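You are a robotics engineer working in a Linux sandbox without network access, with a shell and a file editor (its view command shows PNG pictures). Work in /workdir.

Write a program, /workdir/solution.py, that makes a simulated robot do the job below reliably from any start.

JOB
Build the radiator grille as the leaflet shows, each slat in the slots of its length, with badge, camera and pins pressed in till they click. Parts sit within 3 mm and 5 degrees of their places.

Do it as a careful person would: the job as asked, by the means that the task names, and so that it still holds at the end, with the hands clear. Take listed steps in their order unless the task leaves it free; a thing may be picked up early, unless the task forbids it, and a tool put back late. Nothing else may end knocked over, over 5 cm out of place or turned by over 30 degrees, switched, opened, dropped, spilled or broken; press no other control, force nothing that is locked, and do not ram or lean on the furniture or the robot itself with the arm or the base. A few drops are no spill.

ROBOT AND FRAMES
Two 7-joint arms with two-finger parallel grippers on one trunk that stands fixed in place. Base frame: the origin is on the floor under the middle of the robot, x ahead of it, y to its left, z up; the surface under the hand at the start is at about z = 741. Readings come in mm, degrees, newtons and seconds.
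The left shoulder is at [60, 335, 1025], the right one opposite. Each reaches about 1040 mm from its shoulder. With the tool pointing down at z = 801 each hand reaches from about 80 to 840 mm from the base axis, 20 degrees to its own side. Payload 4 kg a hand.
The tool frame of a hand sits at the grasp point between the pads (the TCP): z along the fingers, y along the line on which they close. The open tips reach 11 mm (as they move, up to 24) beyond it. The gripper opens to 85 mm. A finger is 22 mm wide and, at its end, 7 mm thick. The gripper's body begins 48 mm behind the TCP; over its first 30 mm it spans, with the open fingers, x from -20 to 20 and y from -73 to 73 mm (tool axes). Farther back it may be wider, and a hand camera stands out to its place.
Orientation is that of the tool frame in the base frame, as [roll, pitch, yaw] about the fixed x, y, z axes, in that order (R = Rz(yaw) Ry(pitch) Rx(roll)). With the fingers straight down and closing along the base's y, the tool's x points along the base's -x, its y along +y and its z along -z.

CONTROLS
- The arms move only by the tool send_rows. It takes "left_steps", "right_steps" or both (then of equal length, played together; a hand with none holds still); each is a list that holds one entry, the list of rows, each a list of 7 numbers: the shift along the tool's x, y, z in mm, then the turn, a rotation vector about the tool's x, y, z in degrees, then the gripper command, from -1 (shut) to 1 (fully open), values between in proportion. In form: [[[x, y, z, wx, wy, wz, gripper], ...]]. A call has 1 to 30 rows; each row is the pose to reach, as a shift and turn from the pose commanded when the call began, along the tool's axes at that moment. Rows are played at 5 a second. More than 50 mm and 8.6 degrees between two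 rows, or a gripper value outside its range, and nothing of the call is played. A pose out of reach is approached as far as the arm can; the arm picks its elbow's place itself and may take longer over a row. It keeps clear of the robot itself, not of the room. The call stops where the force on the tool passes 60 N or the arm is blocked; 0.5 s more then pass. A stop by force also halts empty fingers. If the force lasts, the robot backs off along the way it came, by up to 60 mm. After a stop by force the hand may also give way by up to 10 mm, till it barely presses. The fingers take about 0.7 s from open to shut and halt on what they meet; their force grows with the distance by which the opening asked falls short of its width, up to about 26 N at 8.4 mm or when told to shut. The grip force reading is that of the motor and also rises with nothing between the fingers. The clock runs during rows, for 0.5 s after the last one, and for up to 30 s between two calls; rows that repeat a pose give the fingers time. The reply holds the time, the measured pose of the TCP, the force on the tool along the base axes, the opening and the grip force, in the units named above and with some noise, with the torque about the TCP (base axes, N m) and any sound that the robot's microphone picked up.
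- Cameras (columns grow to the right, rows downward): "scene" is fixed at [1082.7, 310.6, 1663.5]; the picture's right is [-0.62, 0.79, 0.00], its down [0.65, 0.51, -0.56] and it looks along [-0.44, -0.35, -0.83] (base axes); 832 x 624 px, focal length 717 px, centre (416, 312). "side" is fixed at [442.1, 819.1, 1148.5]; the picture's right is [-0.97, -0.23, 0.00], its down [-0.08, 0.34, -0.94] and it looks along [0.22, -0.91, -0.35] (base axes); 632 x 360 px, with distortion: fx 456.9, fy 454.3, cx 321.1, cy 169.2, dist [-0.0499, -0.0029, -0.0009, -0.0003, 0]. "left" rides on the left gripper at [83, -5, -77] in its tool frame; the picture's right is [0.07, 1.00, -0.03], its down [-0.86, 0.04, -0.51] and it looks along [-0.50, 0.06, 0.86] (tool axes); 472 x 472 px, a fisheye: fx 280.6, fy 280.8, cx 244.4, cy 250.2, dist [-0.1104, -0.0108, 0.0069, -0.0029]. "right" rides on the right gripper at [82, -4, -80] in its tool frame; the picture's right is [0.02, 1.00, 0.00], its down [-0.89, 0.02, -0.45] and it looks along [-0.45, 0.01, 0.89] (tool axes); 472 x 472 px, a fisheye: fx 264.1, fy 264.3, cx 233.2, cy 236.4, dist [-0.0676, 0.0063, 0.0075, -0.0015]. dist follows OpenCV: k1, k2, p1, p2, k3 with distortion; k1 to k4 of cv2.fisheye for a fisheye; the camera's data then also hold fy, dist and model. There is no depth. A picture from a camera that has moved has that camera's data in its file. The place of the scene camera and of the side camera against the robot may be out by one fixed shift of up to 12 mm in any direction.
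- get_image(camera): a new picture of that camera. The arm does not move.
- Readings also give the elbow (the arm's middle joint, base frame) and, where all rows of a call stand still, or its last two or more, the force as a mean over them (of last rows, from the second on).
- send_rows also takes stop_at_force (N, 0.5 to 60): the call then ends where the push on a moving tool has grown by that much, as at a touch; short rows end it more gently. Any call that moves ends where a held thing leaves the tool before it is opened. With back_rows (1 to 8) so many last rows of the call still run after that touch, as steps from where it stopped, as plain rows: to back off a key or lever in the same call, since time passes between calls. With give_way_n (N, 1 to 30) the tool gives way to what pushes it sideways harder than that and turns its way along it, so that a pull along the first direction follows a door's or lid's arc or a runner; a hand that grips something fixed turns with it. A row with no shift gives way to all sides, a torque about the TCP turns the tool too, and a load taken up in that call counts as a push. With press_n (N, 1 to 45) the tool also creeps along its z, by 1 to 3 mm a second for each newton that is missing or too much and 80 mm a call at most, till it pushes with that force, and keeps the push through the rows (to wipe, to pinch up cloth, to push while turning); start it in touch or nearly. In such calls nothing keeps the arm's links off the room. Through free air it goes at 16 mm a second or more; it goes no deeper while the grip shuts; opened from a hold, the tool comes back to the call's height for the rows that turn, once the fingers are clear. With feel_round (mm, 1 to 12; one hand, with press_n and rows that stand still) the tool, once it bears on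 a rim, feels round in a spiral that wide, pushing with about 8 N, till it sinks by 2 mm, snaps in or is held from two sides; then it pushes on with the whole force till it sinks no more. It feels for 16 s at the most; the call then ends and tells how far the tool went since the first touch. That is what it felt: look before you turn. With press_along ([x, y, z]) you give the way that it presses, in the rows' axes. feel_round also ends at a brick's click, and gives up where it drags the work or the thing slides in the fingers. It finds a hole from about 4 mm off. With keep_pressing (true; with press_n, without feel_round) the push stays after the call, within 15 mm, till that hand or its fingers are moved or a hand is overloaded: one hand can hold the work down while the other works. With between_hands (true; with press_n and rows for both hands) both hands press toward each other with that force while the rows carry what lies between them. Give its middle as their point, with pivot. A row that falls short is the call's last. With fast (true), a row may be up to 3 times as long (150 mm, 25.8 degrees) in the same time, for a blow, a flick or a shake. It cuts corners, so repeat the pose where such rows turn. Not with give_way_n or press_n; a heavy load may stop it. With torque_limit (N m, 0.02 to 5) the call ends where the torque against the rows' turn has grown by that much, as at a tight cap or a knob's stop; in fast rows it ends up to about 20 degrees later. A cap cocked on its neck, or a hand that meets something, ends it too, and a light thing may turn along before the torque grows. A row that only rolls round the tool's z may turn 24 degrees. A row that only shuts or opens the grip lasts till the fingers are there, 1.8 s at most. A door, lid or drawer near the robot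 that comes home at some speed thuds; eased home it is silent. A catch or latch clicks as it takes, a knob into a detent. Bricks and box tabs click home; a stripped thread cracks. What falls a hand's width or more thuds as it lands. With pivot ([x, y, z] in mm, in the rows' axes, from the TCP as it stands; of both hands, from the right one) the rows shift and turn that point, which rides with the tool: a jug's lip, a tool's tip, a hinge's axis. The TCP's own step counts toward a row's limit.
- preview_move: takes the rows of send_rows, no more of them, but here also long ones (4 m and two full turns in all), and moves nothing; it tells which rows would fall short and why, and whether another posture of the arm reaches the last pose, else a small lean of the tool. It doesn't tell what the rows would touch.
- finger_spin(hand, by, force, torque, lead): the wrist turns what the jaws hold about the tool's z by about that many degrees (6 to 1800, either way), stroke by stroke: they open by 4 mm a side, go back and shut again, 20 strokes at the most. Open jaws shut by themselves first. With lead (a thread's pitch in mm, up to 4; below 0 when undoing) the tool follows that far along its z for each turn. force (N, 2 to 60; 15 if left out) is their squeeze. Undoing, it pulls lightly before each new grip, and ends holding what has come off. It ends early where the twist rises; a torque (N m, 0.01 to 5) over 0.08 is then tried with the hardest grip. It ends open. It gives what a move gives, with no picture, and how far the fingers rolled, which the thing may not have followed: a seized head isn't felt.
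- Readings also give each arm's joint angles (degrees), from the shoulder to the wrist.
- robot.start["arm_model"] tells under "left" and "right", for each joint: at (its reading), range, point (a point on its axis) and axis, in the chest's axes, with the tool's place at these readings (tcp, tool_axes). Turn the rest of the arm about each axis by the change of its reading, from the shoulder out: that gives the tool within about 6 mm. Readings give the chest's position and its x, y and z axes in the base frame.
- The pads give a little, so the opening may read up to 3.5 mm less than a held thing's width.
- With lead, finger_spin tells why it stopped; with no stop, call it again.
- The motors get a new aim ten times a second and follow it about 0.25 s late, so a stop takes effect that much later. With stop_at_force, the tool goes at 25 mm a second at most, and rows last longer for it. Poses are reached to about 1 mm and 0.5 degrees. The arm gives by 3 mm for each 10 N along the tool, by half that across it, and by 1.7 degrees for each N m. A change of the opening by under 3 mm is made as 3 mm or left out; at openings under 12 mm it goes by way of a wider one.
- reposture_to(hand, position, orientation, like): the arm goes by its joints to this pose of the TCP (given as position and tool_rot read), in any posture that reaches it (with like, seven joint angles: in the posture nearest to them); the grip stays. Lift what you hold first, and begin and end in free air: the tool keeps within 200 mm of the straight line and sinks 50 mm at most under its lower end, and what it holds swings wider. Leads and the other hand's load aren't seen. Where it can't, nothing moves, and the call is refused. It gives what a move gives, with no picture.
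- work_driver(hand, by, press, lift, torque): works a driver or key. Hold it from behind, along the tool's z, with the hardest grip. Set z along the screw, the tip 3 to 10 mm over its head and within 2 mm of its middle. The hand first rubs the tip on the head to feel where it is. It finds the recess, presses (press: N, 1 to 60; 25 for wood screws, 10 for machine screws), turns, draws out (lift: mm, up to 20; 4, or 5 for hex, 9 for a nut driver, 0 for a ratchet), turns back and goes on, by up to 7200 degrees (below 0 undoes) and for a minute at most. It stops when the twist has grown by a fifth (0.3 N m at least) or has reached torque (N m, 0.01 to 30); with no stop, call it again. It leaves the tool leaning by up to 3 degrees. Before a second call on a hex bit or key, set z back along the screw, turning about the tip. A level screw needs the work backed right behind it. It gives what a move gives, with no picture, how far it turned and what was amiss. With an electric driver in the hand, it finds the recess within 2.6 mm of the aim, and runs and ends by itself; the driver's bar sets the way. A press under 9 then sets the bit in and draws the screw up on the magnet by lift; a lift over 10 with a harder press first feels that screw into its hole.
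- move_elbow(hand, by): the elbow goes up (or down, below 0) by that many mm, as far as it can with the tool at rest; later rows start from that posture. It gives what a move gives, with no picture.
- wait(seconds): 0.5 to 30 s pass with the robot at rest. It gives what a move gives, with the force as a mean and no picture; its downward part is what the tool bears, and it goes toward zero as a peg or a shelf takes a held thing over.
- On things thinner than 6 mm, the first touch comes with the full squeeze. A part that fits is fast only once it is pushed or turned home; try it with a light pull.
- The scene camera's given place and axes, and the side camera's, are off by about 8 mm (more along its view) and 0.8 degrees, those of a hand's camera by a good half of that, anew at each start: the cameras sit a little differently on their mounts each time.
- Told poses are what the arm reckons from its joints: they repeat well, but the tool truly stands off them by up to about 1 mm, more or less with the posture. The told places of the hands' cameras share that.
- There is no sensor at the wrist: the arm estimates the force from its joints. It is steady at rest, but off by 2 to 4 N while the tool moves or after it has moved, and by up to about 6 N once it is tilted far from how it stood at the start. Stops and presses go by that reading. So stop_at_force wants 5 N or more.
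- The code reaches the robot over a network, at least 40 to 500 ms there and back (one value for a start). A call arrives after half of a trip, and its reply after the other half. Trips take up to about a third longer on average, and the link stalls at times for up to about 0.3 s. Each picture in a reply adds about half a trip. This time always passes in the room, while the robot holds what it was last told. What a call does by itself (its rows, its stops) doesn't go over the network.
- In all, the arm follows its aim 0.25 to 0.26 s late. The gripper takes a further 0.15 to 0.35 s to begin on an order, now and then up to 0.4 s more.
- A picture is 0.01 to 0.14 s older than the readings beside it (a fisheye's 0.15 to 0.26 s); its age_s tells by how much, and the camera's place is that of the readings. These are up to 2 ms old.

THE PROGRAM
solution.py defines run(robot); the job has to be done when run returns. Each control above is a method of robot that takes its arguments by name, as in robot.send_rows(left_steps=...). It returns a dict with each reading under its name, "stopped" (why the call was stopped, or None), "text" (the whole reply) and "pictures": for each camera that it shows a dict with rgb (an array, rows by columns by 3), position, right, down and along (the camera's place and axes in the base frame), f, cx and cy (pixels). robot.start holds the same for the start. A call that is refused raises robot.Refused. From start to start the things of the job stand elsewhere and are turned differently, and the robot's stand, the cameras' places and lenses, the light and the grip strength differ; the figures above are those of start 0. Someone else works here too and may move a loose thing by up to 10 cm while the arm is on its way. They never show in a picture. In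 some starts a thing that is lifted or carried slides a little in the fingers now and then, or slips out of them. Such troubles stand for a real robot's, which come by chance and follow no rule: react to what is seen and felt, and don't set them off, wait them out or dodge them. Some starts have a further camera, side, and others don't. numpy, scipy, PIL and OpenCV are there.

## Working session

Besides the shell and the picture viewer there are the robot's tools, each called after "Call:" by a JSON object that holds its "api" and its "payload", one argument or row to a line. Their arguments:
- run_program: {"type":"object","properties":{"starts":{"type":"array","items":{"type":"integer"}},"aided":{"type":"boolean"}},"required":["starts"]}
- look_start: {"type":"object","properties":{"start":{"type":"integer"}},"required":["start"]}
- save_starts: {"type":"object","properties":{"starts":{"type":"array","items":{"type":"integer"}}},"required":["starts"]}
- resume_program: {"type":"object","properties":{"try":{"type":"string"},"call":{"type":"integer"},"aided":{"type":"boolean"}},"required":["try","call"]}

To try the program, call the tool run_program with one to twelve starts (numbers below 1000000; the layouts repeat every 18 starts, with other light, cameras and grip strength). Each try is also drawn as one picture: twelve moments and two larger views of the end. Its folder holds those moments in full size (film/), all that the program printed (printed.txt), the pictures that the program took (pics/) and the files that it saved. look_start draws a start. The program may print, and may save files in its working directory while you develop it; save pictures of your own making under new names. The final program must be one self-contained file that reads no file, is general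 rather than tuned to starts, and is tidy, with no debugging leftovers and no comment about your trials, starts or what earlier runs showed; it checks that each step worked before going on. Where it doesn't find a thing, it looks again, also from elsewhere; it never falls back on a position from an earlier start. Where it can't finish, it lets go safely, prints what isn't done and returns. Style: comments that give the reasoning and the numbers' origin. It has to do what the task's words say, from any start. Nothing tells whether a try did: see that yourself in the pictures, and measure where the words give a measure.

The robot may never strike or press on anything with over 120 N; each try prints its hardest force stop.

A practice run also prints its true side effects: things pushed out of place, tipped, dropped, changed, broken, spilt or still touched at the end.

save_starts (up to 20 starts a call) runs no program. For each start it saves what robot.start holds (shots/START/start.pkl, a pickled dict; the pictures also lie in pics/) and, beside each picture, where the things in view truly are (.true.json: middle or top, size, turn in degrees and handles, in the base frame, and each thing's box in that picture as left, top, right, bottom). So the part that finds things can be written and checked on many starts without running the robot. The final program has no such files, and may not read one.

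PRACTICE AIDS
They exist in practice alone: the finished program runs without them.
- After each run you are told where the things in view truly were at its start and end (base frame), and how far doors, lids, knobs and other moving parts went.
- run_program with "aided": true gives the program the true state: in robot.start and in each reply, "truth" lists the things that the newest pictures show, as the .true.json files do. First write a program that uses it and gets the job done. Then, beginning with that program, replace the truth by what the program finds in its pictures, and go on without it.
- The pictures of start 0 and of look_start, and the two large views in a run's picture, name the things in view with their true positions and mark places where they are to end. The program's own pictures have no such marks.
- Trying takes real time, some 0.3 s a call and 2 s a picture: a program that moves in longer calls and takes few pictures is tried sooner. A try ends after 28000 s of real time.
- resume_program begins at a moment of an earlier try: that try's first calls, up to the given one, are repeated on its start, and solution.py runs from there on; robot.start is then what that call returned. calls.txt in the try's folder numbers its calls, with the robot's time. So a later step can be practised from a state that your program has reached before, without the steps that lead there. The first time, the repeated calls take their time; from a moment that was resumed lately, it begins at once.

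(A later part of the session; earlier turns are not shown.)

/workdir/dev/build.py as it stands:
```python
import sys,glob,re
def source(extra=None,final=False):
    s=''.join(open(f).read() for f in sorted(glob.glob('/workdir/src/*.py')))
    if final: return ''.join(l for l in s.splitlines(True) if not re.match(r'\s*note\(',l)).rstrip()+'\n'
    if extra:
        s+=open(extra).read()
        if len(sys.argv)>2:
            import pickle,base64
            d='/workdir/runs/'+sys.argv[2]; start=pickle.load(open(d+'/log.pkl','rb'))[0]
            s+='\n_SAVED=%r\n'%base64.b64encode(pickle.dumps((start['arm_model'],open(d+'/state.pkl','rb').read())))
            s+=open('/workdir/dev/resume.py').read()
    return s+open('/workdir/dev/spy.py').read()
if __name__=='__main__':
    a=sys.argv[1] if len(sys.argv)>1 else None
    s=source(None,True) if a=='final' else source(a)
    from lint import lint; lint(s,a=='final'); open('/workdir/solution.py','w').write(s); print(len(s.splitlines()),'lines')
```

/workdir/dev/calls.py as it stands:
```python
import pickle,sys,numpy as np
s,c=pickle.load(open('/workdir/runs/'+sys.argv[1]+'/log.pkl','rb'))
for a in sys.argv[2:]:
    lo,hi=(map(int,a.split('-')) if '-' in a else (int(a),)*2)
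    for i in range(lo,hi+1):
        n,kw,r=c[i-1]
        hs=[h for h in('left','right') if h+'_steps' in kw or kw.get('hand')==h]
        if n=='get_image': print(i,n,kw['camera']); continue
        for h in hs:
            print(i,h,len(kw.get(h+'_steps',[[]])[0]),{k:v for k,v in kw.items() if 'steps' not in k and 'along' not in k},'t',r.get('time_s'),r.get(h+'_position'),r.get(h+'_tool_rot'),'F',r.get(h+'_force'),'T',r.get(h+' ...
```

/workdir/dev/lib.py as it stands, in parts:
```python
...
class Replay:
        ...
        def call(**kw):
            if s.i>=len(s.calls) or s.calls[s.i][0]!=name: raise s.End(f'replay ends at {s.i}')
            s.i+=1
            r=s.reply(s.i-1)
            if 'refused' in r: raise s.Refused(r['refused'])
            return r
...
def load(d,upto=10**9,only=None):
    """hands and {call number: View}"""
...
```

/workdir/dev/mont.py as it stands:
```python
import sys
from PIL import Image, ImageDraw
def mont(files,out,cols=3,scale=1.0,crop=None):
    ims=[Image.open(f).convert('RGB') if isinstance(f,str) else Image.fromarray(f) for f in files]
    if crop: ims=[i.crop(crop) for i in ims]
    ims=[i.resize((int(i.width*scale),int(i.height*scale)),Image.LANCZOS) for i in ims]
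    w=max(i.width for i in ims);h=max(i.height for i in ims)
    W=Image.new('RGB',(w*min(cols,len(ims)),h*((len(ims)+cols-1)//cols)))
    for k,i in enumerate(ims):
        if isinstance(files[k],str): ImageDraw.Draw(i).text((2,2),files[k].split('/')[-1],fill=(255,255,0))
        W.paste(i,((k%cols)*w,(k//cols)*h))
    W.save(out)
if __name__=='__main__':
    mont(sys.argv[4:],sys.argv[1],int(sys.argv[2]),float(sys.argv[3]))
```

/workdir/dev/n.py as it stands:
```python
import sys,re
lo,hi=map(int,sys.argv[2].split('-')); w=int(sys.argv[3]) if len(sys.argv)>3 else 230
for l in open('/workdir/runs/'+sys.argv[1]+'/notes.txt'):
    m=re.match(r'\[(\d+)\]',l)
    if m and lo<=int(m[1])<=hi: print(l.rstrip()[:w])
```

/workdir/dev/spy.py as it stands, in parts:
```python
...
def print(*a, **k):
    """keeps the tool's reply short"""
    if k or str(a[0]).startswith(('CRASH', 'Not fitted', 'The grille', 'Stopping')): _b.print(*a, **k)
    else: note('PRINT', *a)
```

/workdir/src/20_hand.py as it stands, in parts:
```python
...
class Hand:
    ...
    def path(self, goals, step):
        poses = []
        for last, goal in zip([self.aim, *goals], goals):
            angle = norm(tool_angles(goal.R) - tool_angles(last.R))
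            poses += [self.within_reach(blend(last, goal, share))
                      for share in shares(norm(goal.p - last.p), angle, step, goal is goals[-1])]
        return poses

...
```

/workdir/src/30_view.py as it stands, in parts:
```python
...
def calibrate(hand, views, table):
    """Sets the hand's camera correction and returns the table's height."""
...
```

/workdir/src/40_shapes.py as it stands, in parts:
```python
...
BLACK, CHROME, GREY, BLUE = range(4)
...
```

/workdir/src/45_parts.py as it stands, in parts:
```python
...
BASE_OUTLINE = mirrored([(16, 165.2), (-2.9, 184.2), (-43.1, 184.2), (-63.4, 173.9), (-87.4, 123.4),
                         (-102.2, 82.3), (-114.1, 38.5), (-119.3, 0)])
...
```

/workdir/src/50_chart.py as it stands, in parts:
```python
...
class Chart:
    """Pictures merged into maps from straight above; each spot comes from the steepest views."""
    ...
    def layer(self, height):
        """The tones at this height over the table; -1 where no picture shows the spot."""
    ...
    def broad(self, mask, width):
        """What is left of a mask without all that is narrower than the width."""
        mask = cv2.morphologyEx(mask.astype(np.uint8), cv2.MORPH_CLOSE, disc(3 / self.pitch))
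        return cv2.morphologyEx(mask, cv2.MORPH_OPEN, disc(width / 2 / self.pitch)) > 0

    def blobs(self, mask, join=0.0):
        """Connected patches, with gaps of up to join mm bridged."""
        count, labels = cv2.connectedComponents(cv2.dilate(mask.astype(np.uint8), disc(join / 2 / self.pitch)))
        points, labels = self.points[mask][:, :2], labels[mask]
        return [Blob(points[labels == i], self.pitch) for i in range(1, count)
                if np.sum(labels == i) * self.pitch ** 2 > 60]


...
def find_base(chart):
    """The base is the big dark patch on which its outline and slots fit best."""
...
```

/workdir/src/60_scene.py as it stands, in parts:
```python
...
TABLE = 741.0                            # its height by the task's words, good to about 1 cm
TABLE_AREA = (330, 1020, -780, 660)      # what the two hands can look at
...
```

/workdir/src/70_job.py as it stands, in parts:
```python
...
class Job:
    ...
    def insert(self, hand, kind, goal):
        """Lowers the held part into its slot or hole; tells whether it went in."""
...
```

```bash
cd /workdir && python dev/n.py 025_start35 388-560 200 | head -70
```

```text
[390] HOLD <[-0.05, 0.33, -0.0] 0.11> 0.74 <[-0.31, 0.31, -0.56] 0.11> 0 0.73 [553.78, -178.02, 793.15] ('medium slat', [554.0, -179.0, 806.0], -93.0, 0, 793.0)
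[391] CHAOS medium slat [661.9, -185.4, 827.1] [([662.0, -194.0, 775.0], -143.0, 84)]
[391] PRINT medium slat: chaos.
[395] SEATED? medium slat <[-0.12, 1.92, -0.0] 2.49> 0.42 ('medium slat', [662.0, -194.0, 775.0], -143.0, 84, 761.0)
[398] PROBE x -8.05
[399] changes [(348, [661.0, -185.0], 79, 56, 18)]
[399] LOST medium slat ('medium slat', [662.0, -194.0, 775.0], -143.0, 84, 761.0)
[401]   reply stopped in row 15 (right hand): touch
[403] FETCH [0.51, 0.1, 38.17] 0.0
[407]   reply stopped in row 20 (right hand): touch
[409] FETCH [-5.39, 23.6, 36.97] 20.4
[410]   reply stopped in row 4 (right hand): touch
[412] PRINT medium slat: what the fingers hold is stuck; trying again.
[415] PRINT medium slat: it isn't where it was; trying again.
[418] INSPECT None -> None (0, 0) <[650.22, -395.47, 747.63] 82.65> 0 ('push pin', [671.0, -371.0, 769.0], -94.0, 0, 753.0)
[420]   reply stopped in row 17 (right hand): touch
[422] FETCH [0.08, 0.47, 31.27] 0.0
[426]   reply stopped in row 17 (right hand): touch
[428] FETCH [0.08, 0.07, 34.77] 0.0
[432]   reply stopped in row 19 (right hand): touch
[434] FETCH [0.22, -0.25, 24.97] 0.0
[438]   reply stopped in row 17 (right hand): touch
[440] FETCH [-0.26, -0.02, 35.67] 0.0
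[442] PRINT medium slat: the fingers get no hold of the fallen part; trying again.
[445] fit 0.97
[445] INSPECT short slat -> short slat (0, 0) <[559.32, -347.03, 747.63] 12.67> 0.7400000095367432 ('short slat', [559.0, -348.0, 760.0], -77.0, 0, 747.0)
[447] fit 0.95
[447] INSPECT shortest slat -> shortest slat (0, 0) <[589.97, -370.4, 747.63] 4.81> 0.75 ('shortest slat', [590.0, -371.0, 760.0], -85.0, 0, 747.0)
[450] fit 0.95
[450] INSPECT short slat -> short slat (0, 0) <[625.89, 186.17, 747.63] 6.52> 0.6899999976158142 ('short slat', [625.0, 186.0, 760.0], -83.0, 0, 747.0)
[452] fit 0.96
[452] INSPECT shortest slat -> shortest slat (0, 0) <[736.09, 336.38, 747.63] -4.00> 0.6700000166893005 ('shortest slat', [735.0, 336.0, 760.0], -94.0, 0, 747.0)
[479] surround [(0.81)] <[522.34, -82.25, 747.63] -4.59>
[479] stock [('short slat', 0, 560.0, -346.0, 0.76), ('shortest slat', 0, 589.0, -369.0, 0.77), ('short slat', 0, 625.0, 187.0, 0.73), (None, 0, 641.0, -432.0, 0.0), ('shortest slat', 0, 736.0, 336.0,
[481] INSPECT None -> None (0, 0) <[647.02, -443.55, 747.63] 86.95> 0 ('push pin', [671.0, -371.0, 769.0], -110.0, 0, 753.0)
[483]   reply stopped in row 17 (right hand): touch
[485] FETCH [-0.22, 0.45, 31.07] 0.0
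[489]   reply stopped in row 17 (right hand): touch
[491] FETCH [0.08, -0.25, 34.87] 0.0
[495]   reply stopped in row 19 (right hand): touch
[497] FETCH [-0.53, 0.51, 25.57] 0.0
[501]   reply stopped in row 19 (right hand): touch
[503] FETCH [0.38, -0.5, 25.27] 0.0
[505] PRINT medium slat: the fingers get no hold of the fallen part; trying again.
[508] fit 0.97
[508] INSPECT short slat -> short slat (0, 0) <[559.21, -346.75, 747.63] 12.64> 0.7099999785423279 ('short slat', [559.0, -348.0, 760.0], -77.0, 0, 747.0)
[510] fit 0.9
[510] INSPECT shortest slat -> shortest slat (0, 0) <[589.88, -370.19, 747.63] 4.72> 0.7300000190734863 ('shortest slat', [590.0, -371.0, 760.0], -85.0, 0, 747.0)
[513] fit 0.95
[513] INSPECT short slat -> short slat (0, 0) <[625.95, 186.27, 747.63] 6.59> 0.6899999976158142 ('short slat', [625.0, 186.0, 760.0], -83.0, 0, 747.0)
[515] fit 0.93
[515] INSPECT shortest slat -> shortest slat (0, 0) <[736.06, 336.56, 747.63] -3.94> 0.6899999976158142 ('shortest slat', [735.0, 336.0, 760.0], -94.0, 0, 747.0)
[543] surround [(0.82)] <[522.17, -82.08, 747.63] -4.55>
[543] stock [('short slat', 0, 560.0, -346.0, 0.79), ('shortest slat', 0, 589.0, -371.0, 0.81), ('short slat', 0, 626.0, 186.0, 0.73), (None, 0, 648.0, -404.0, 0.0), ('shortest slat', 0, 736.0, 336.0,
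[545] fit 0.94
[545] INSPECT None -> shortest slat (0, 0) <[589.77, -370.58, 747.63] 4.66> 0.7699999809265137 ('shortest slat', [590.0, -371.0, 760.0], -85.0, 0, 747.0)
[547] fit 0.95
[547] INSPECT short slat -> short slat (0, 0) <[559.35, -346.92, 747.63] 12.68> 0.7300000190734863 ('short slat', [559.0, -348.0, 760.0], -77.0, 0, 747.0)
[550] fit 0.97
[550] INSPECT short slat -> short slat (0, 0) <[625.73, 186.11, 747.63] 6.59> 0.6800000071525574 ('short slat', [625.0, 186.0, 760.0], -83.0, 0, 747.0)
[552] fit 0.93
[552] INSPECT shortest slat -> shortest slat (0, 0) <[736.09, 336.45, 747.63] -3.89> 0.699999988079071 ('shortest slat', [735.0, 336.0, 760.0], -94.0, 0, 747.0)
```

```bash
cd /workdir && python dev/n.py 025_start49 632-900 200 | head -70
```

```text
[634] HOLD <[0.1, -0.04, -0.01] 0.01> 0.82 <[0.28, -0.03, -0.36] 0.00> 0 0.82 [625.18, -158.36, 777.95] ('short slat', [625.0, -158.0, 791.0], -87.0, 0, 778.0)
[635] CHAOS short slat [718.8, -153.4, 810.1] [([720.0, -144.0, 757.0], -5.0, 89)]
[635] PRINT short slat: chaos.
[639] SEATED? short slat <[0.09, 0.22, 0.0] 0.60> 0.44 ('short slat', [720.0, -144.0, 757.0], -5.0, 89, 746.0)
[642] PROBE x -8.26
[643] changes [(294, [722.0, -145.0], 65, 29, 9)]
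[643] LOST short slat ('short slat', [720.0, -144.0, 757.0], -5.0, 89, 746.0)
[645]   reply stopped in row 15 (right hand): touch
[647] FETCH [-0.21, -0.08, 39.78] 0.0
[651]   reply stopped in row 23 (right hand): touch
[653] FETCH [-1.61, 6.32, 15.38] 37.3
[660] INSPECT None -> short slat (0, 90) <[541.5, -370.25, 731.85] -170.58> 0.9300000071525574 ('short slat', [541.0, -369.0, 738.0], -81.0, 90, 732.0)
[662] INSPECT short slat -> short slat (0, 90) <[541.5, -370.25, 731.85] -170.32> 0.9300000071525574 ('short slat', [541.0, -369.0, 738.0], -81.0, 90, 732.0)
[664]   reply stopped in row 6 (right hand): touch
[667]   reply stopped in row 6 (right hand): touch
[670]   reply stopped in row 6 (right hand): touch
[671] PRINT short slat: the fingers met something on the way down; trying again.
[674] INSPECT short slat -> short slat (0, 90) <[542.5, -371.0, 731.85] -168.86> 0.9399999976158142 ('short slat', [541.0, -370.0, 738.0], -81.0, 90, 732.0)
[676]   reply stopped in row 6 (right hand): touch
[679]   reply stopped in row 6 (right hand): touch
[682]   reply stopped in row 6 (right hand): touch
[683] PRINT short slat: the fingers met something on the way down; trying again.
[686] INSPECT short slat -> short slat (0, 90) <[542.25, -371.0, 731.85] -170.94> 0.9399999976158142 ('short slat', [541.0, -370.0, 738.0], -81.0, 90, 732.0)
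[688]   reply stopped in row 6 (right hand): touch
[691]   reply stopped in row 6 (right hand): touch
[694]   reply stopped in row 6 (right hand): touch
[695] PRINT short slat: the fingers met something on the way down; trying again.
[698] INSPECT short slat -> short slat (0, 90) <[544.25, -370.75, 731.85] -169.68> 0.9200000166893005 ('short slat', [541.0, -370.0, 738.0], -81.0, 90, 732.0)
[700]   reply stopped in row 6 (right hand): touch
[703]   reply stopped in row 6 (right hand): touch
[706]   reply stopped in row 6 (right hand): touch
[707] PRINT short slat: the fingers met something on the way down; trying again.
[710] INSPECT short slat -> short slat (0, 90) <[542.0, -371.75, 731.85] -170.68> 0.9300000071525574 ('short slat', [541.0, -370.0, 738.0], -81.0, 90, 732.0)
[712]   reply stopped in row 6 (right hand): touch
[715]   reply stopped in row 6 (right hand): touch
[718]   reply stopped in row 6 (right hand): touch
[719] PRINT short slat: the fingers met something on the way down; trying again.
[722] INSPECT short slat -> short slat (0, 90) <[542.0, -370.25, 731.85] -171.61> 0.949999988079071 ('short slat', [541.0, -370.0, 738.0], -81.0, 90, 732.0)
[724]   reply stopped in row 6 (right hand): touch
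[727]   reply stopped in row 6 (right hand): touch
[730]   reply stopped in row 6 (right hand): touch
[731] PRINT short slat: the fingers met something on the way down; trying again.
[734] INSPECT short slat -> short slat (0, 90) <[542.0, -370.5, 731.85] -170.91> 0.949999988079071 ('short slat', [541.0, -370.0, 738.0], -81.0, 90, 732.0)
[736]   reply stopped in row 6 (right hand): touch
[739]   reply stopped in row 8 (right hand): touch
[743] grip 25.2 23.78 [-0.02, 2.39, 0.53]
[748] HANDOVER [-0.09, 0.4, -0.9] 11.2 11.17
[755]   reply stopped in row 12 (left hand): touch
[759] fit 0.93
[759] INSPECT None -> short slat (0, 0) <[517.37, 279.22, 731.85] 0.14> 0.75 ('short slat', [517.0, 279.0, 745.0], -90.0, 0, 732.0)
[763] SIGHT short slat right 20 <[0.45, 0.15, -0.0] 0.07> 0.89
[765] fit 0.94
[765] INSPECT short slat -> short slat (0, 0) <[517.4, 279.5, 731.85] 0.05> 0.75 ('short slat', [517.0, 279.0, 745.0], -90.0, 0, 732.0)
[768] grip 10.8 11.17 [-0.1, 0.01, -0.05]
[771] HOLD <[0.03, -0.02, -0.0] 0.03> 0.79 <[0.08, -0.03, -0.24] 0.02> 0 0.79 [623.55, -158.53, 777.69] ('short slat', [623.0, -158.0, 791.0], -87.0, 1, 778.0)
[774] INSERT [-0.64, -0.91, -0.3]
[778] SEATED? short slat <[0.07, -0.12, 0.0] 0.12> 0.79 ('short slat', [726.0, -152.0, 761.0], -87.0, 0, 748.0)
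[778] CHECKPOINT 9
[781] SIGHT shortest slat left 15 <[-0.12, 0.08, -0.0] -0.00> 0.79
[783] fit 0.91
[783] INSPECT shortest slat -> shortest slat (0, 0) <[678.7, 413.79, 731.85] -13.40> 0.7300000190734863 ('shortest slat', [678.0, 414.0, 745.0], -103.0, 0, 732.0)
[786] grip 10.8 11.17 [0.04, -0.83, 0.74]
[788] CHAOS shortest slat [645.1, 257.7, 811.0] [([646.0, 286.0, 738.0], -66.0, 90)]
[788] PRINT shortest slat: chaos.
[792] changes []
[792] LOST shortest slat ('shortest slat', [646.0, 286.0, 738.0], -66.0, 90, 732.0)
[820] surround [(0.95)] <[510.15, -61.29, 731.85] -9.22>
[820] stock [('shortest slat', 0, 545.0, -333.0, 0.77), ('shortest slat', 90, 646.0, 287.0, 0.96), ('shortest slat', 0, 665.0, -484.0, 0.84)]
[822] INSPECT shortest slat -> shortest slat (0, 90) <[647.25, 289.25, 731.85] 23.92> 0.8700000047683716 ('shortest slat', [646.0, 286.0, 738.0], -66.0, 90, 732.0)
[825] FETCH [-0.15, 0.35, 0.4] 25.2
```

```bash
cd /workdir && cat > dev/pv.py <<'E'
"""pv.py RUN:call[:u0,v0,u1,v1] ... montage of the pictures at (or just before) those calls -> v/a.png"""
import sys; sys.path.insert(0,'dev')
from lib import *
ims=[]
for a in sys.argv[1:]:
    p=a.split(':'); r=Replay(p[0]); i=max(k for k in r.files if k+1<=int(p[1]))
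    im=np.array(Image.open(r.files[i]).convert('RGB')); b=list(map(int,p[2].split(','))) if len(p)>2 else (86,60,386,360)
    im=cv2.resize((255*(im[b[1]:b[3],b[0]:b[2]]/255.)**.65).astype(np.uint8),(600,600),interpolation=cv2.INTER_CUBIC)
    cv2.putText(im,f'{p[0]}:{i+1}',(4,16),0,.5,(255,255,0)); ims.append(im)
while len(ims)%2: ims.append(ims[0]*0)
Image.fromarray(np.vstack([np.hstack(ims[i:i+2]) for i in range(0,len(ims),2)])).save('v/a.png')
E
python dev/pv.py 025_start35:395 025_start35:415 025_start49:639 025_start49:763
```

```text
(no output)
```

View /workdir/v/a.png

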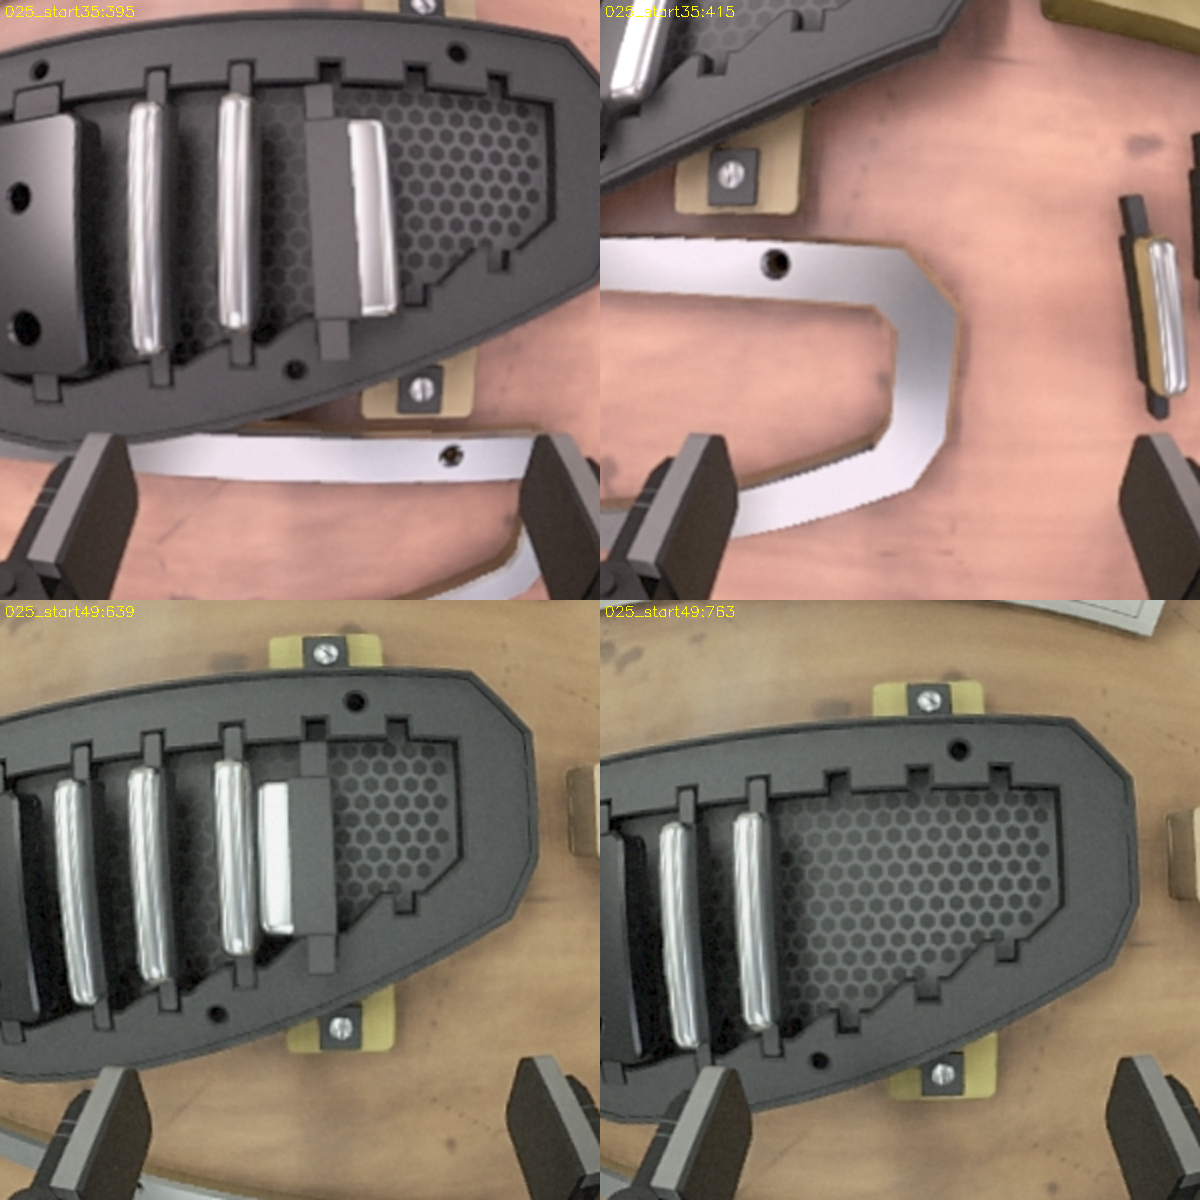

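```bash
cd /workdir && cat dev/drops.py; grep -H "left the tool\|slipped" runs/0{19,20,21,22,23,24,25}*/notes.txt | cut -c1-200 | head -30; grep -A3 -H "slipped" runs/0{19,20,21,22,23,24,25}*/notes.txt | grep LOST | cut -c1-200
```

```text
import pickle,glob,sys,numpy as np
for d in sorted(x for a in sys.argv[1:] for x in glob.glob('runs/'+a)):
    s,c=pickle.load(open(d+'/log.pkl','rb'))
    for i,(n,kw,r) in enumerate(c):
        if 'left the tool' in (r.get('stopped') or ''):
            h='left' if 'left hand' in r['stopped'] else 'right'
            j=i-1
            while c[j][2].get(h+'_gripper_force',9)>5: j-=1
            print(d,i+1,r['stopped'][:22],'pick',c[j][2][h+'_position'],'stop',r[h+'_position'],r.get('heard'))
            for k in range(i,min(i+8,len(c))):
                T=c[k][2].get('truth'); T=T['things'] if isinstance(T,dict) else T
                if c[k][0]=='get_image' and T:
                    print('   ',[(t['name'],t['centre'],t['tilt']) for t in T if np.hypot(*(np.array(t['centre'])-r[h+'_position'])[:2])<110]); break
runs/019_start1/notes.txt:[183]   reply stopped in row 5 (right hand): the held thing left the tool 
runs/019_start1/notes.txt:[183] PRINT medium slat: a part slipped out of the fingers.
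runs/021_start0/notes.txt:[35]   reply stopped in row 4 (right hand): the held thing left the tool 
runs/021_start0/notes.txt:    raise Dropped("a part slipped out of the fingers")
runs/021_start0/notes.txt:<run_path>.Dropped: a part slipped out of the fingers
runs/023_start2/notes.txt:[125]   reply stopped in row 2 (right hand): the held thing left the tool 
runs/024_start29/notes.txt:[309]   reply stopped in row 13 (right hand): the held thing left the tool 
runs/024_start29/notes.txt:[313] PRINT surround: it slipped out of the fingers; trying again.
runs/024_start30/notes.txt:[296]   reply stopped in row 6 (right hand): the held thing left the tool 
runs/024_start30/notes.txt:[296] PRINT medium slat: it slipped out of the fingers.
runs/024_start30/notes.txt:[769]   reply stopped in row 30 (right hand): the held thing left the tool 
runs/024_start30/notes.txt:[769] PRINT While clearing the right hand: it slipped out of the fingers.
runs/025_start30/notes.txt:[161]   reply stopped in row 3 (right hand): the held thing left the tool 
runs/025_start30/notes.txt:[168]   reply stopped in row 2 (right hand): the held thing left the tool 
runs/025_start30/notes.txt:[168] PRINT long slat: the right hand didn't get there (stopped in row 2 (right hand): the held thing left the tool; the commanded pose is now the measured one); trying agai
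runs/025_start30/notes.txt:[399]   reply stopped in row 11 (right hand): the held thing left the tool 
runs/025_start30/notes.txt:[399] PRINT shortest slat: it slipped out of the fingers.
runs/025_start30/notes.txt:[868]   reply stopped in row 10 (left hand): the held thing left the tool 
runs/025_start30/notes.txt:[868] PRINT camera: it slipped out of the fingers; trying again.
runs/025_start44/notes.txt:[121]   reply stopped in row 5 (left hand): the held thing left the tool 
runs/025_start44/notes.txt:[121] PRINT centre bar: it slipped out of the fingers.
runs/025_start44/notes.txt:[178]   reply stopped in row 5 (right hand): the held thing left the tool 
runs/025_start44/notes.txt:[178] PRINT longest slat: it slipped out of the fingers.
runs/025_start44/notes.txt:[310]   reply stopped in row 6 (left hand): the held thing left the tool 
runs/025_start44/notes.txt:[310] PRINT long slat: it slipped out of the fingers.
runs/025_start44/notes.txt:[518]   reply stopped in row 24 (right hand): the held thing left the tool 
runs/025_start44/notes.txt:[518] PRINT short slat: it slipped out of the fingers; trying again.
runs/025_start44/notes.txt:[559]   reply stopped in row 6 (right hand): the held thing left the tool 
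runs/025_start44/notes.txt:[559] PRINT short slat: it slipped out of the fingers; trying again.
runs/025_start44/notes.txt:[782]   reply stopped in row 17 (right hand): the held thing left the tool 
runs/019_start1/notes.txt-[187] LOST medium slat ('medium slat', [518.0, -278.0, 759.0], 77.0, 0, 747.0)
runs/024_start30/notes.txt-[300] LOST medium slat ('medium slat', [521.0, -401.0, 754.0], -91.0, 0, 742.0)
runs/025_start30/notes.txt-[403] LOST shortest slat ('shortest slat', [630.0, -389.0, 754.0], 73.0, 0, 742.0)
runs/025_start44/notes.txt-[125] LOST centre bar ('centre bar', [536.0, 350.0, 744.0], -77.0, 0, 734.0)
runs/025_start44/notes.txt-[182] LOST longest slat ('longest slat', [646.0, -255.0, 747.0], -74.0, 0, 734.0)
runs/025_start44/notes.txt-[314] LOST long slat ('long slat', [632.0, 496.0, 747.0], 117.0, 0, 734.0)
runs/025_start44/notes.txt-[786] LOST pin ('push pin', [758.0, 13.0, 769.0], -85.0, 0, 753.0)
```

```bash
cd /workdir && python dev/pv.py 025_start35:418 025_start35:481 025_start49:660 025_start44:500; python dev/n.py 025_start44 464-600 170 | grep -v reply | head -40; python dev/n.py 025_start35 1-110 170; python dev/n.py 025_start49 60-100 200
```

```text
[466] PRINT short slat: the fingers met something on the way down; trying again.
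[469] fit 0.9
[469] INSPECT short slat -> short slat (0, 0) <[695.78, 386.84, 734.0] 1.61> 0.8100000023841858 ('short slat', [696.0, 387.0, 747.0], -88.0, 0, 734.0)
[473] FETCH [-0.08, 0.46, 11.22] 11.2
[480] fit 0.95
[480] INSPECT None -> short slat (0, 0) <[500.74, 279.68, 734.0] -0.33> 0.8299999833106995 ('short slat', [500.0, 280.0, 747.0], -90.0, 0, 734.0)
[483] SIGHT short slat right 15 <[-0.1, 0.15, -0.0] -0.05> 0.9
[485] fit 0.95
[485] INSPECT short slat -> short slat (0, 0) <[500.65, 279.04, 734.0] -0.33> 0.8199999928474426 ('short slat', [500.0, 280.0, 747.0], -90.0, 0, 734.0)
[488] grip 11.2 11.45 [0.16, 0.42, -0.07]
[491] HOLD <[0.02, -0.09, 0.0] 0.03> 0.8 <[0.11, -0.09, 0.12] 0.03> 0 0.8 [615.92, -127.45, 779.84] ('short slat', [616.0, -127.0, 793.0], -86.0, 0, 780.0)
[492] CHAOS short slat [715.0, -119.7, 812.3] [([718.0, -129.0, 762.0], -130.0, 82)]
[492] PRINT short slat: chaos.
[496] SEATED? short slat <[0.11, 0.12, -0.0] 1.37> 0.12 ('short slat', [718.0, -129.0, 762.0], -130.0, 82, 748.0)
[499] PROBE x -8.41
[500] changes [(467, [723.0, -134.0], 72, 31, 16)]
[500] LOST short slat ('short slat', [718.0, -129.0, 762.0], -130.0, 82, 748.0)
[504] FETCH [-0.14, 1.16, 15.31] 25.6
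[511] INSPECT None -> short slat (0, 90) <[646.5, -358.75, 734.0] 15.17> 0.9399999976158142 ('short slat', [647.0, -358.0, 740.0], -74.0, 90, 734.0)
[513] INSPECT short slat -> short slat (0, 90) <[646.25, -358.5, 734.0] 16.15> 0.9399999976158142 ('short slat', [647.0, -358.0, 740.0], -74.0, 90, 734.0)
[516] FETCH [0.35, -0.6, 0.26] 25.6
[518] PRINT short slat: it slipped out of the fingers; trying again.
[523] fit 0.91
[523] INSPECT shortest slat -> shortest slat (0, 0) <[546.88, -290.81, 734.0] 13.35> 0.800000011920929 ('shortest slat', [547.0, -290.0, 747.0], -77.0, 0, 734.0)
[552] surround [(0.91)] <[499.93, -35.47, 734.0] 1.68>
[552] stock [('shortest slat', 0, 528.0, -415.0, 0.85), ('shortest slat', 0, 546.0, -290.0, 0.8), ('short slat', 90, 715.0, -426.0, 0.95)]
[554] INSPECT short slat -> short slat (0, 90) <[714.25, -426.5, 734.0] -166.51> 0.9399999976158142 ('short slat', [715.0, -426.0, 740.0], -76.0, 90, 734.0)
[557] FETCH [-0.45, 0.3, -0.34] 25.6
[559] PRINT short slat: it slipped out of the fingers; trying again.
[564] fit 0.93
[564] INSPECT shortest slat -> shortest slat (0, 0) <[528.1, -414.74, 734.0] 23.91> 0.800000011920929 ('shortest slat', [529.0, -414.0, 747.0], -66.0, 0, 734.0)
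[591] surround [(0.9)] <[499.88, -35.28, 734.0] 1.65>
[591] stock [('shortest slat', 0, 527.0, -414.0, 0.82), ('shortest slat', 0, 546.0, -291.0, 0.84), ('short slat', 90, 641.0, -510.0, 0.95)]
[593] INSPECT short slat -> short slat (0, 90) <[642.5, -510.75, 734.0] -17.09> 0.9399999976158142 ('short slat', [642.0, -510.0, 740.0], -107.0, 90, 734.0)
[596] FETCH [0.1, -0.15, -0.14] 25.6
[52] PRINT Looking again: the grille's base isn't found.
[106] base left <[719.66, -91.06, 772.05] -3.80> 1.1 0.82
[60] base left <[759.17, -25.09, 757.08] 3.12> 1.09 0.85
[69] base right <[758.91, -25.41, 756.92] 3.16> 1.08 0.84
[70] surround [(0.89)] <[510.38, -59.33, 731.85] -9.46>
[70] stock [('centre bar', 0, 567.0, 428.0, 1.0), ('longest slat', 0, 589.0, 163.0, 0.81), ('short slat', 0, 573.0, -360.0, 0.84), ('long slat', 0, 578.0, 248.0, 0.75), ('longest slat', 0, 605.0, -319
[72] SIGHT centre bar left 15 <[-0.26, 0.14, -0.0] 0.04> 0.93
[74] fit 0.96
[74] INSPECT centre bar -> centre bar (0, 0) <[568.07, 427.58, 731.85] 10.04> 0.9900000095367432 ('centre bar', [567.0, 428.0, 742.0], -80.0, 0, 732.0)
[77] grip 43.9 43.93 [-0.31, 0.23, 0.63]
[80] HOLD <[0.12, -0.28, -0.05] -0.02> 0.86 <[0.14, -0.24, -0.82] -0.02> 0 0.87 [570.41, -34.71, 776.06] ('centre bar', [570.0, -35.0, 786.0], -87.0, 0, 776.0)
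[83] INSERT [0.01, -0.33, 6.2]
[84]   reply stopped in row 20 (left hand): it sank and bears again, or is held from two sides {'the left tool went since the first touch': [0.0, -0.6, -0.2]}
[84] FELT [0.21, -1.03, 6.0]
[87]   reply stopped in row 9 (left hand): touch
[87] INSERT [0.11, -0.73, 6.1]
[88]   reply  {'the left tool went since the first touch': [-0.2, 0.1, -0.5]}
[89]   reply stopped in row 4 (left hand): touch
[89] FELT [-0.09, -0.43, 5.7]
[92] INSERT [0.01, -0.53, 6.1]
[93]   reply stopped in row 20 (left hand): it sank and bears again, or is held from two sides {'the left tool went since the first touch': [-1.1, 0.0, -0.2]}
[93] FELT [-0.79, -0.63, 5.7]
[94] PRINT centre bar: it doesn't go into its seat; trying again.
[98]   reply stopped in row 12 (left hand): touch
```

View /workdir/v/a.png

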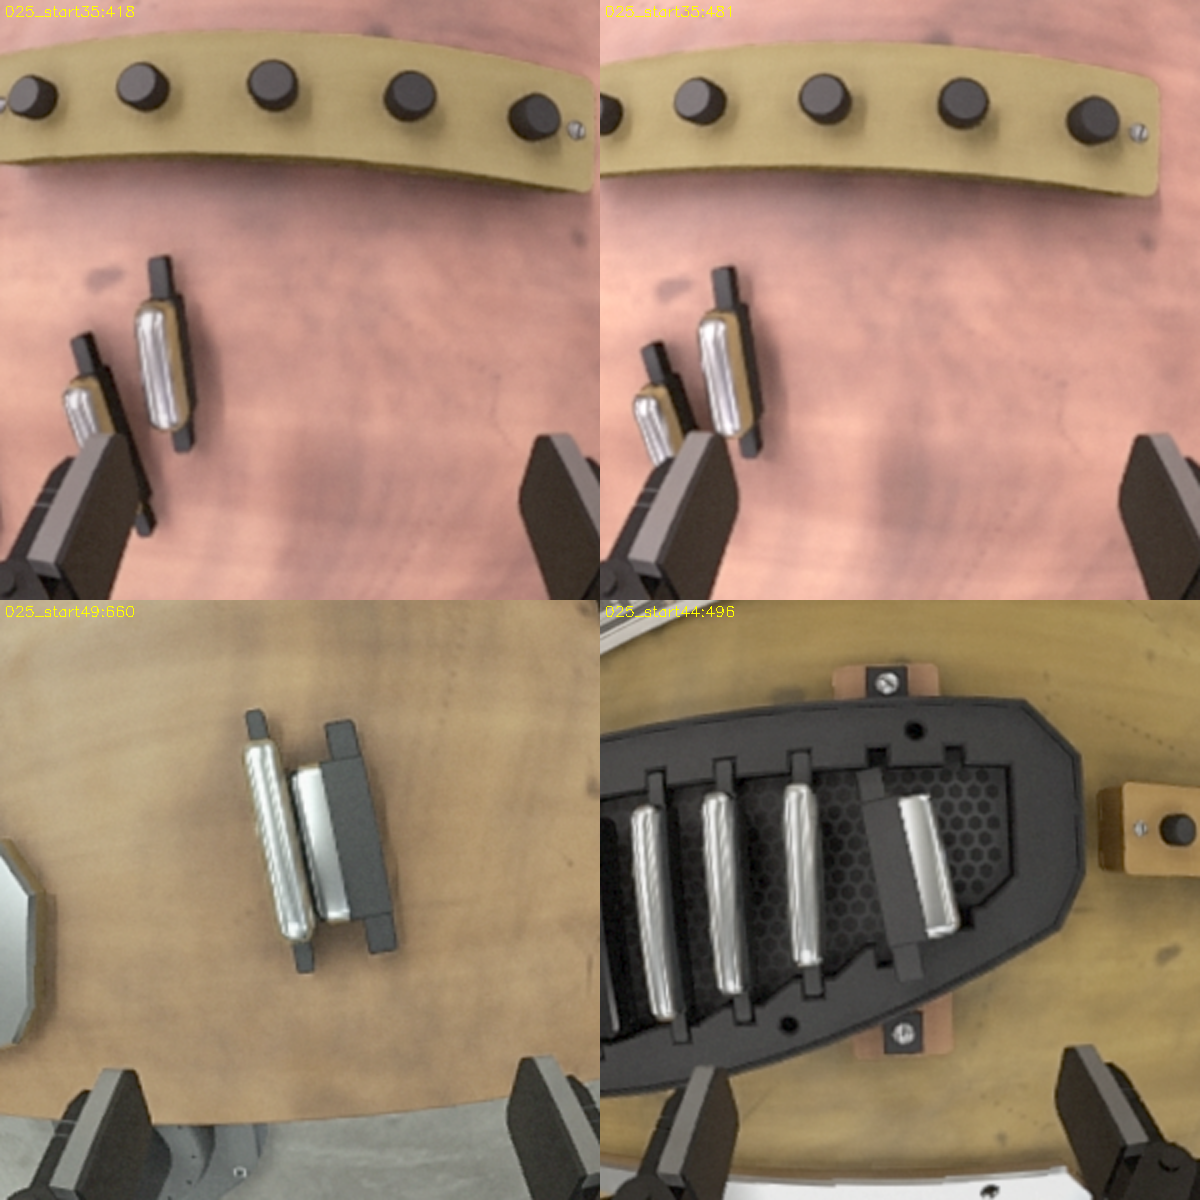

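```bash
cd /workdir && python dev/n.py 025_start49 94-125 200; python dev/calls.py 025_start49 81-84 | cut -c1-220;  python dev/calls.py 025_start44 514-518 555-559 594-602 | cut -c1-220
```

```text
[94] PRINT centre bar: it doesn't go into its seat; trying again.
[98]   reply stopped in row 12 (left hand): touch
[102] fit 0.93
[102] INSPECT None -> centre bar (0, 0) <[499.8, 434.74, 731.85] 2.77> 0.9900000095367432 ('centre bar', [500.0, 435.0, 742.0], -87.0, 0, 732.0)
[105] SIGHT centre bar left 15 <[-0.21, -0.05, 0.0] 0.04> 0.91
[107] fit 0.96
[107] INSPECT centre bar -> centre bar (0, 0) <[499.9, 434.78, 731.85] 2.75> 0.9900000095367432 ('centre bar', [500.0, 435.0, 742.0], -87.0, 0, 732.0)
[110] grip 0.0 43.93 [0.04, -0.51, -0.37]
[112] PRINT centre bar: the fingers didn't shut on the part; trying again.
[115] SIGHT centre bar left 15 <[-0.24, -0.17, -0.0] 0.05> 0.94
[117] fit 0.91
[117] INSPECT centre bar -> centre bar (0, 0) <[496.79, 365.16, 731.85] 1.04> 0.9900000095367432 ('centre bar', [496.0, 365.0, 742.0], -89.0, 0, 732.0)
[117] PRINT centre bar: the part has been moved; trying again.
[120] SIGHT centre bar left 15 <[-0.34, -0.43, 0.0] 0.08> 0.89
[122] fit 0.95
[122] INSPECT centre bar -> centre bar (0, 0) <[496.5, 364.97, 731.85] 1.24> 0.9900000095367432 ('centre bar', [496.0, 365.0, 742.0], -89.0, 0, 732.0)
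[125] grip 43.9 43.93 [0.34, 0.06, 0.43]
81 left 11 {} t 184.3 [697.1, -27.8, 807.6] [180.0, -15.1, 3.3] F [1.1, 1.4, 0.3] T [-0.07, 0.12, -0.11] gap 43.9 
82 left 5 {} t 185.9 [697.2, -28.4, 789.7] [179.8, -15.1, 3.4] F [1.1, -1.4, 1.4] T [-0.05, 0.07, 0.02] gap 43.9 
83 left 9 {'stop_at_force': 10.0} t 188.3 [697.0, -28.4, 785.0] [179.9, -16.2, 3.3] F [-2.6, 0.5, 9.7] T [0.21, -0.26, 0.02] gap 43.9 
84 left 20 {'press_n': 10.0, 'feel_round': 3} t 201.3 [697.2, -29.1, 784.8] [-179.9, -15.9, 3.7] F [1.1, 0.0, 2.2] T [-0.03, 0.13, -0.25] gap 43.9 stopped in row 20 (left hand): it sank a
514 right 11 {} t 985.9 [646.7, -358.8, 831.6] [-179.9, 0.0, 16.2] F [1.5, -1.2, -0.4] T [0.32, 0.16, 0.18] gap 34.0 
515 right 25 {'stop_at_force': 8} t 991.4 [646.6, -359.1, 759.5] [-179.9, 0.1, 16.2] F [2.7, 0.8, -0.5] T [-0.02, 0.4, 0.0] gap 34.0 
516 right 3 {} t 993.0 [646.6, -359.1, 759.5] [-179.9, 0.1, 16.2] F [2.8, 0.8, -0.3] T [-0.03, 0.42, -0.01] gap 25.6 
517 right 16 {'stop_at_force': 12} t 996.7 [646.2, -358.7, 835.7] [-179.9, 0.1, 16.2] F [1.5, -0.2, -1.6] T [0.01, 0.19, 0.1] gap 25.6 
518 right 30 {} t 1002.0 [645.0, -357.9, 835.9] [-179.9, -0.2, -129.3] F [3.4, -0.2, -0.4] T [0.09, 0.66, 0.04] gap 0.0 stopped in row 24 (right hand): the held
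555 right 11 {} t 1062.1 [714.3, -425.9, 831.5] [179.9, -0.2, 13.5] F [2.5, -1.3, -0.7] T [0.06, 0.39, 0.03] gap 33.5 
556 right 25 {'stop_at_force': 8} t 1067.6 [713.9, -426.2, 758.9] [179.9, -0.1, 13.5] F [3.0, -1.6, 0.0] T [0.31, 0.54, 0.18] gap 33.5 
557 right 3 {} t 1069.2 [713.8, -426.2, 758.9] [-180.0, -0.1, 13.5] F [3.0, -1.5, 0.1] T [0.3, 0.54, 0.17] gap 25.6 
558 right 16 {'stop_at_force': 12} t 1072.9 [714.5, -426.2, 836.2] [-180.0, -0.1, 13.5] F [2.0, -1.7, -2.0] T [0.34, 0.41, 0.08] gap 25.6 
559 right 20 {} t 1074.5 [609.0, -426.3, 836.1] [179.9, -0.3, 13.5] F [2.7, 0.0, -1.9] T [0.25, 0.47, 0.0] gap 0.0 stopped in row 6 (right hand): the held 
594 right 11 {} t 1124.7 [642.2, -511.1, 831.9] [179.9, 0.2, -17.3] F [1.0, -0.4, -0.3] T [0.05, 0.2, 0.23] gap 33.2 
595 right 25 {'stop_at_force': 8} t 1130.3 [642.6, -510.9, 759.1] [179.9, 0.2, -17.3] F [1.4, -0.2, -1.1] T [0.1, 0.26, 0.19] gap 33.2 
596 right 3 {} t 1132.0 [642.6, -510.9, 759.1] [179.9, 0.2, -17.3] F [1.5, -0.1, -1.0] T [0.09, 0.27, 0.19] gap 25.6 
597 right 16 {'stop_at_force': 12} t 1135.8 [642.5, -511.1, 836.0] [179.9, 0.2, -17.3] F [1.8, -0.3, -1.7] T [-0.09, 0.28, 0.08] gap 25.6 
598 right 26 {} t 1141.5 [645.8, -358.4, 797.2] [-179.8, -0.1, -134.7] F [1.7, -0.2, -0.6] T [0.1, 0.26, 0.12] gap 25.6 
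599 right 14 {'stop_at_force': 8} t 1144.9 [646.5, -358.2, 759.1] [-179.8, 0.0, -134.7] F [1.9, -0.4, 2.8] T [0.07, 0.42, 0.08] gap 25.6 
600 right 3 {} t 1146.6 [645.9, -357.8, 757.4] [-179.8, 0.0, -135.2] F [2.2, -0.8, -0.7] T [0.13, 0.22, 0.06] gap 39.6 
601 right 7 {} t 1148.6 [645.0, -358.2, 802.6] [-179.8, 0.0, -135.2] F [1.9, -0.6, -2.4] T [0.05, 0.23, -0.09] gap 39.6 
602 right 26 {} t 1154.3 [587.7, -357.4, 814.6] [179.8, -14.9, 0.1] F [2.4, -1.7, 1.3] T [0.3, 0.24, 0.13] gap 85.2 
```

```bash
cd /workdir && cat > /tmp/t.py <<'E'
import sys; sys.path.insert(0,'dev')
from lib import *
r,H,V=load('025_start35',upto=52)
vs={h:[v for v in V.values() if v.hand is h] for h in H.values()}
tb=[calibrate(h,o,TABLE) for h,o in vs.items()]; print(tb,[ (h.correction.p,Rotation.from_matrix(h.correction.R).as_rotvec(degrees=True)) for h in H.values()])
ch=Chart(sum(vs.values(),[]),np.mean(tb),TABLE_AREA,2)
m=ch.layer(24)[BLACK]; b=ch.broad(m>.2,60)
for blob in ch.blobs(b): print(blob.middle,blob.length,blob.width,blob.yaw,blob.length/np.ptp(BASE_OUTLINE[:,1]))
f=find_base(ch); print(f and (f.pose.p,f.scale,f.score))
im=np.stack([np.clip(m,0,1),b*.5,np.abs(ch.layer(24)[GREY])],-1); Image.fromarray(cv2.resize(np.uint8(255*im),None,fx=1.5,fy=1.5)[::-1,::-1]).save('v/a.png')
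E
python /tmp/t.py
```

```text
[np.float64(748.1912270859925), np.float64(748.2346990598156)] [(array([-1.1 ,  7.44,  0.98]), array([ 0.6 , -0.33,  0.48])), (array([-3.69, -2.5 ,  1.91]), array([ 0.38, -0.06, -0.15]))]
[659.2  -60.66] 363.55851741721136 187.8073517929124 79.63897519033213 0.9868580820228322
(array([706.12, -71.11, 772.39]), np.float64(0.9793277701187101), np.float64(0.2527753357249))
```

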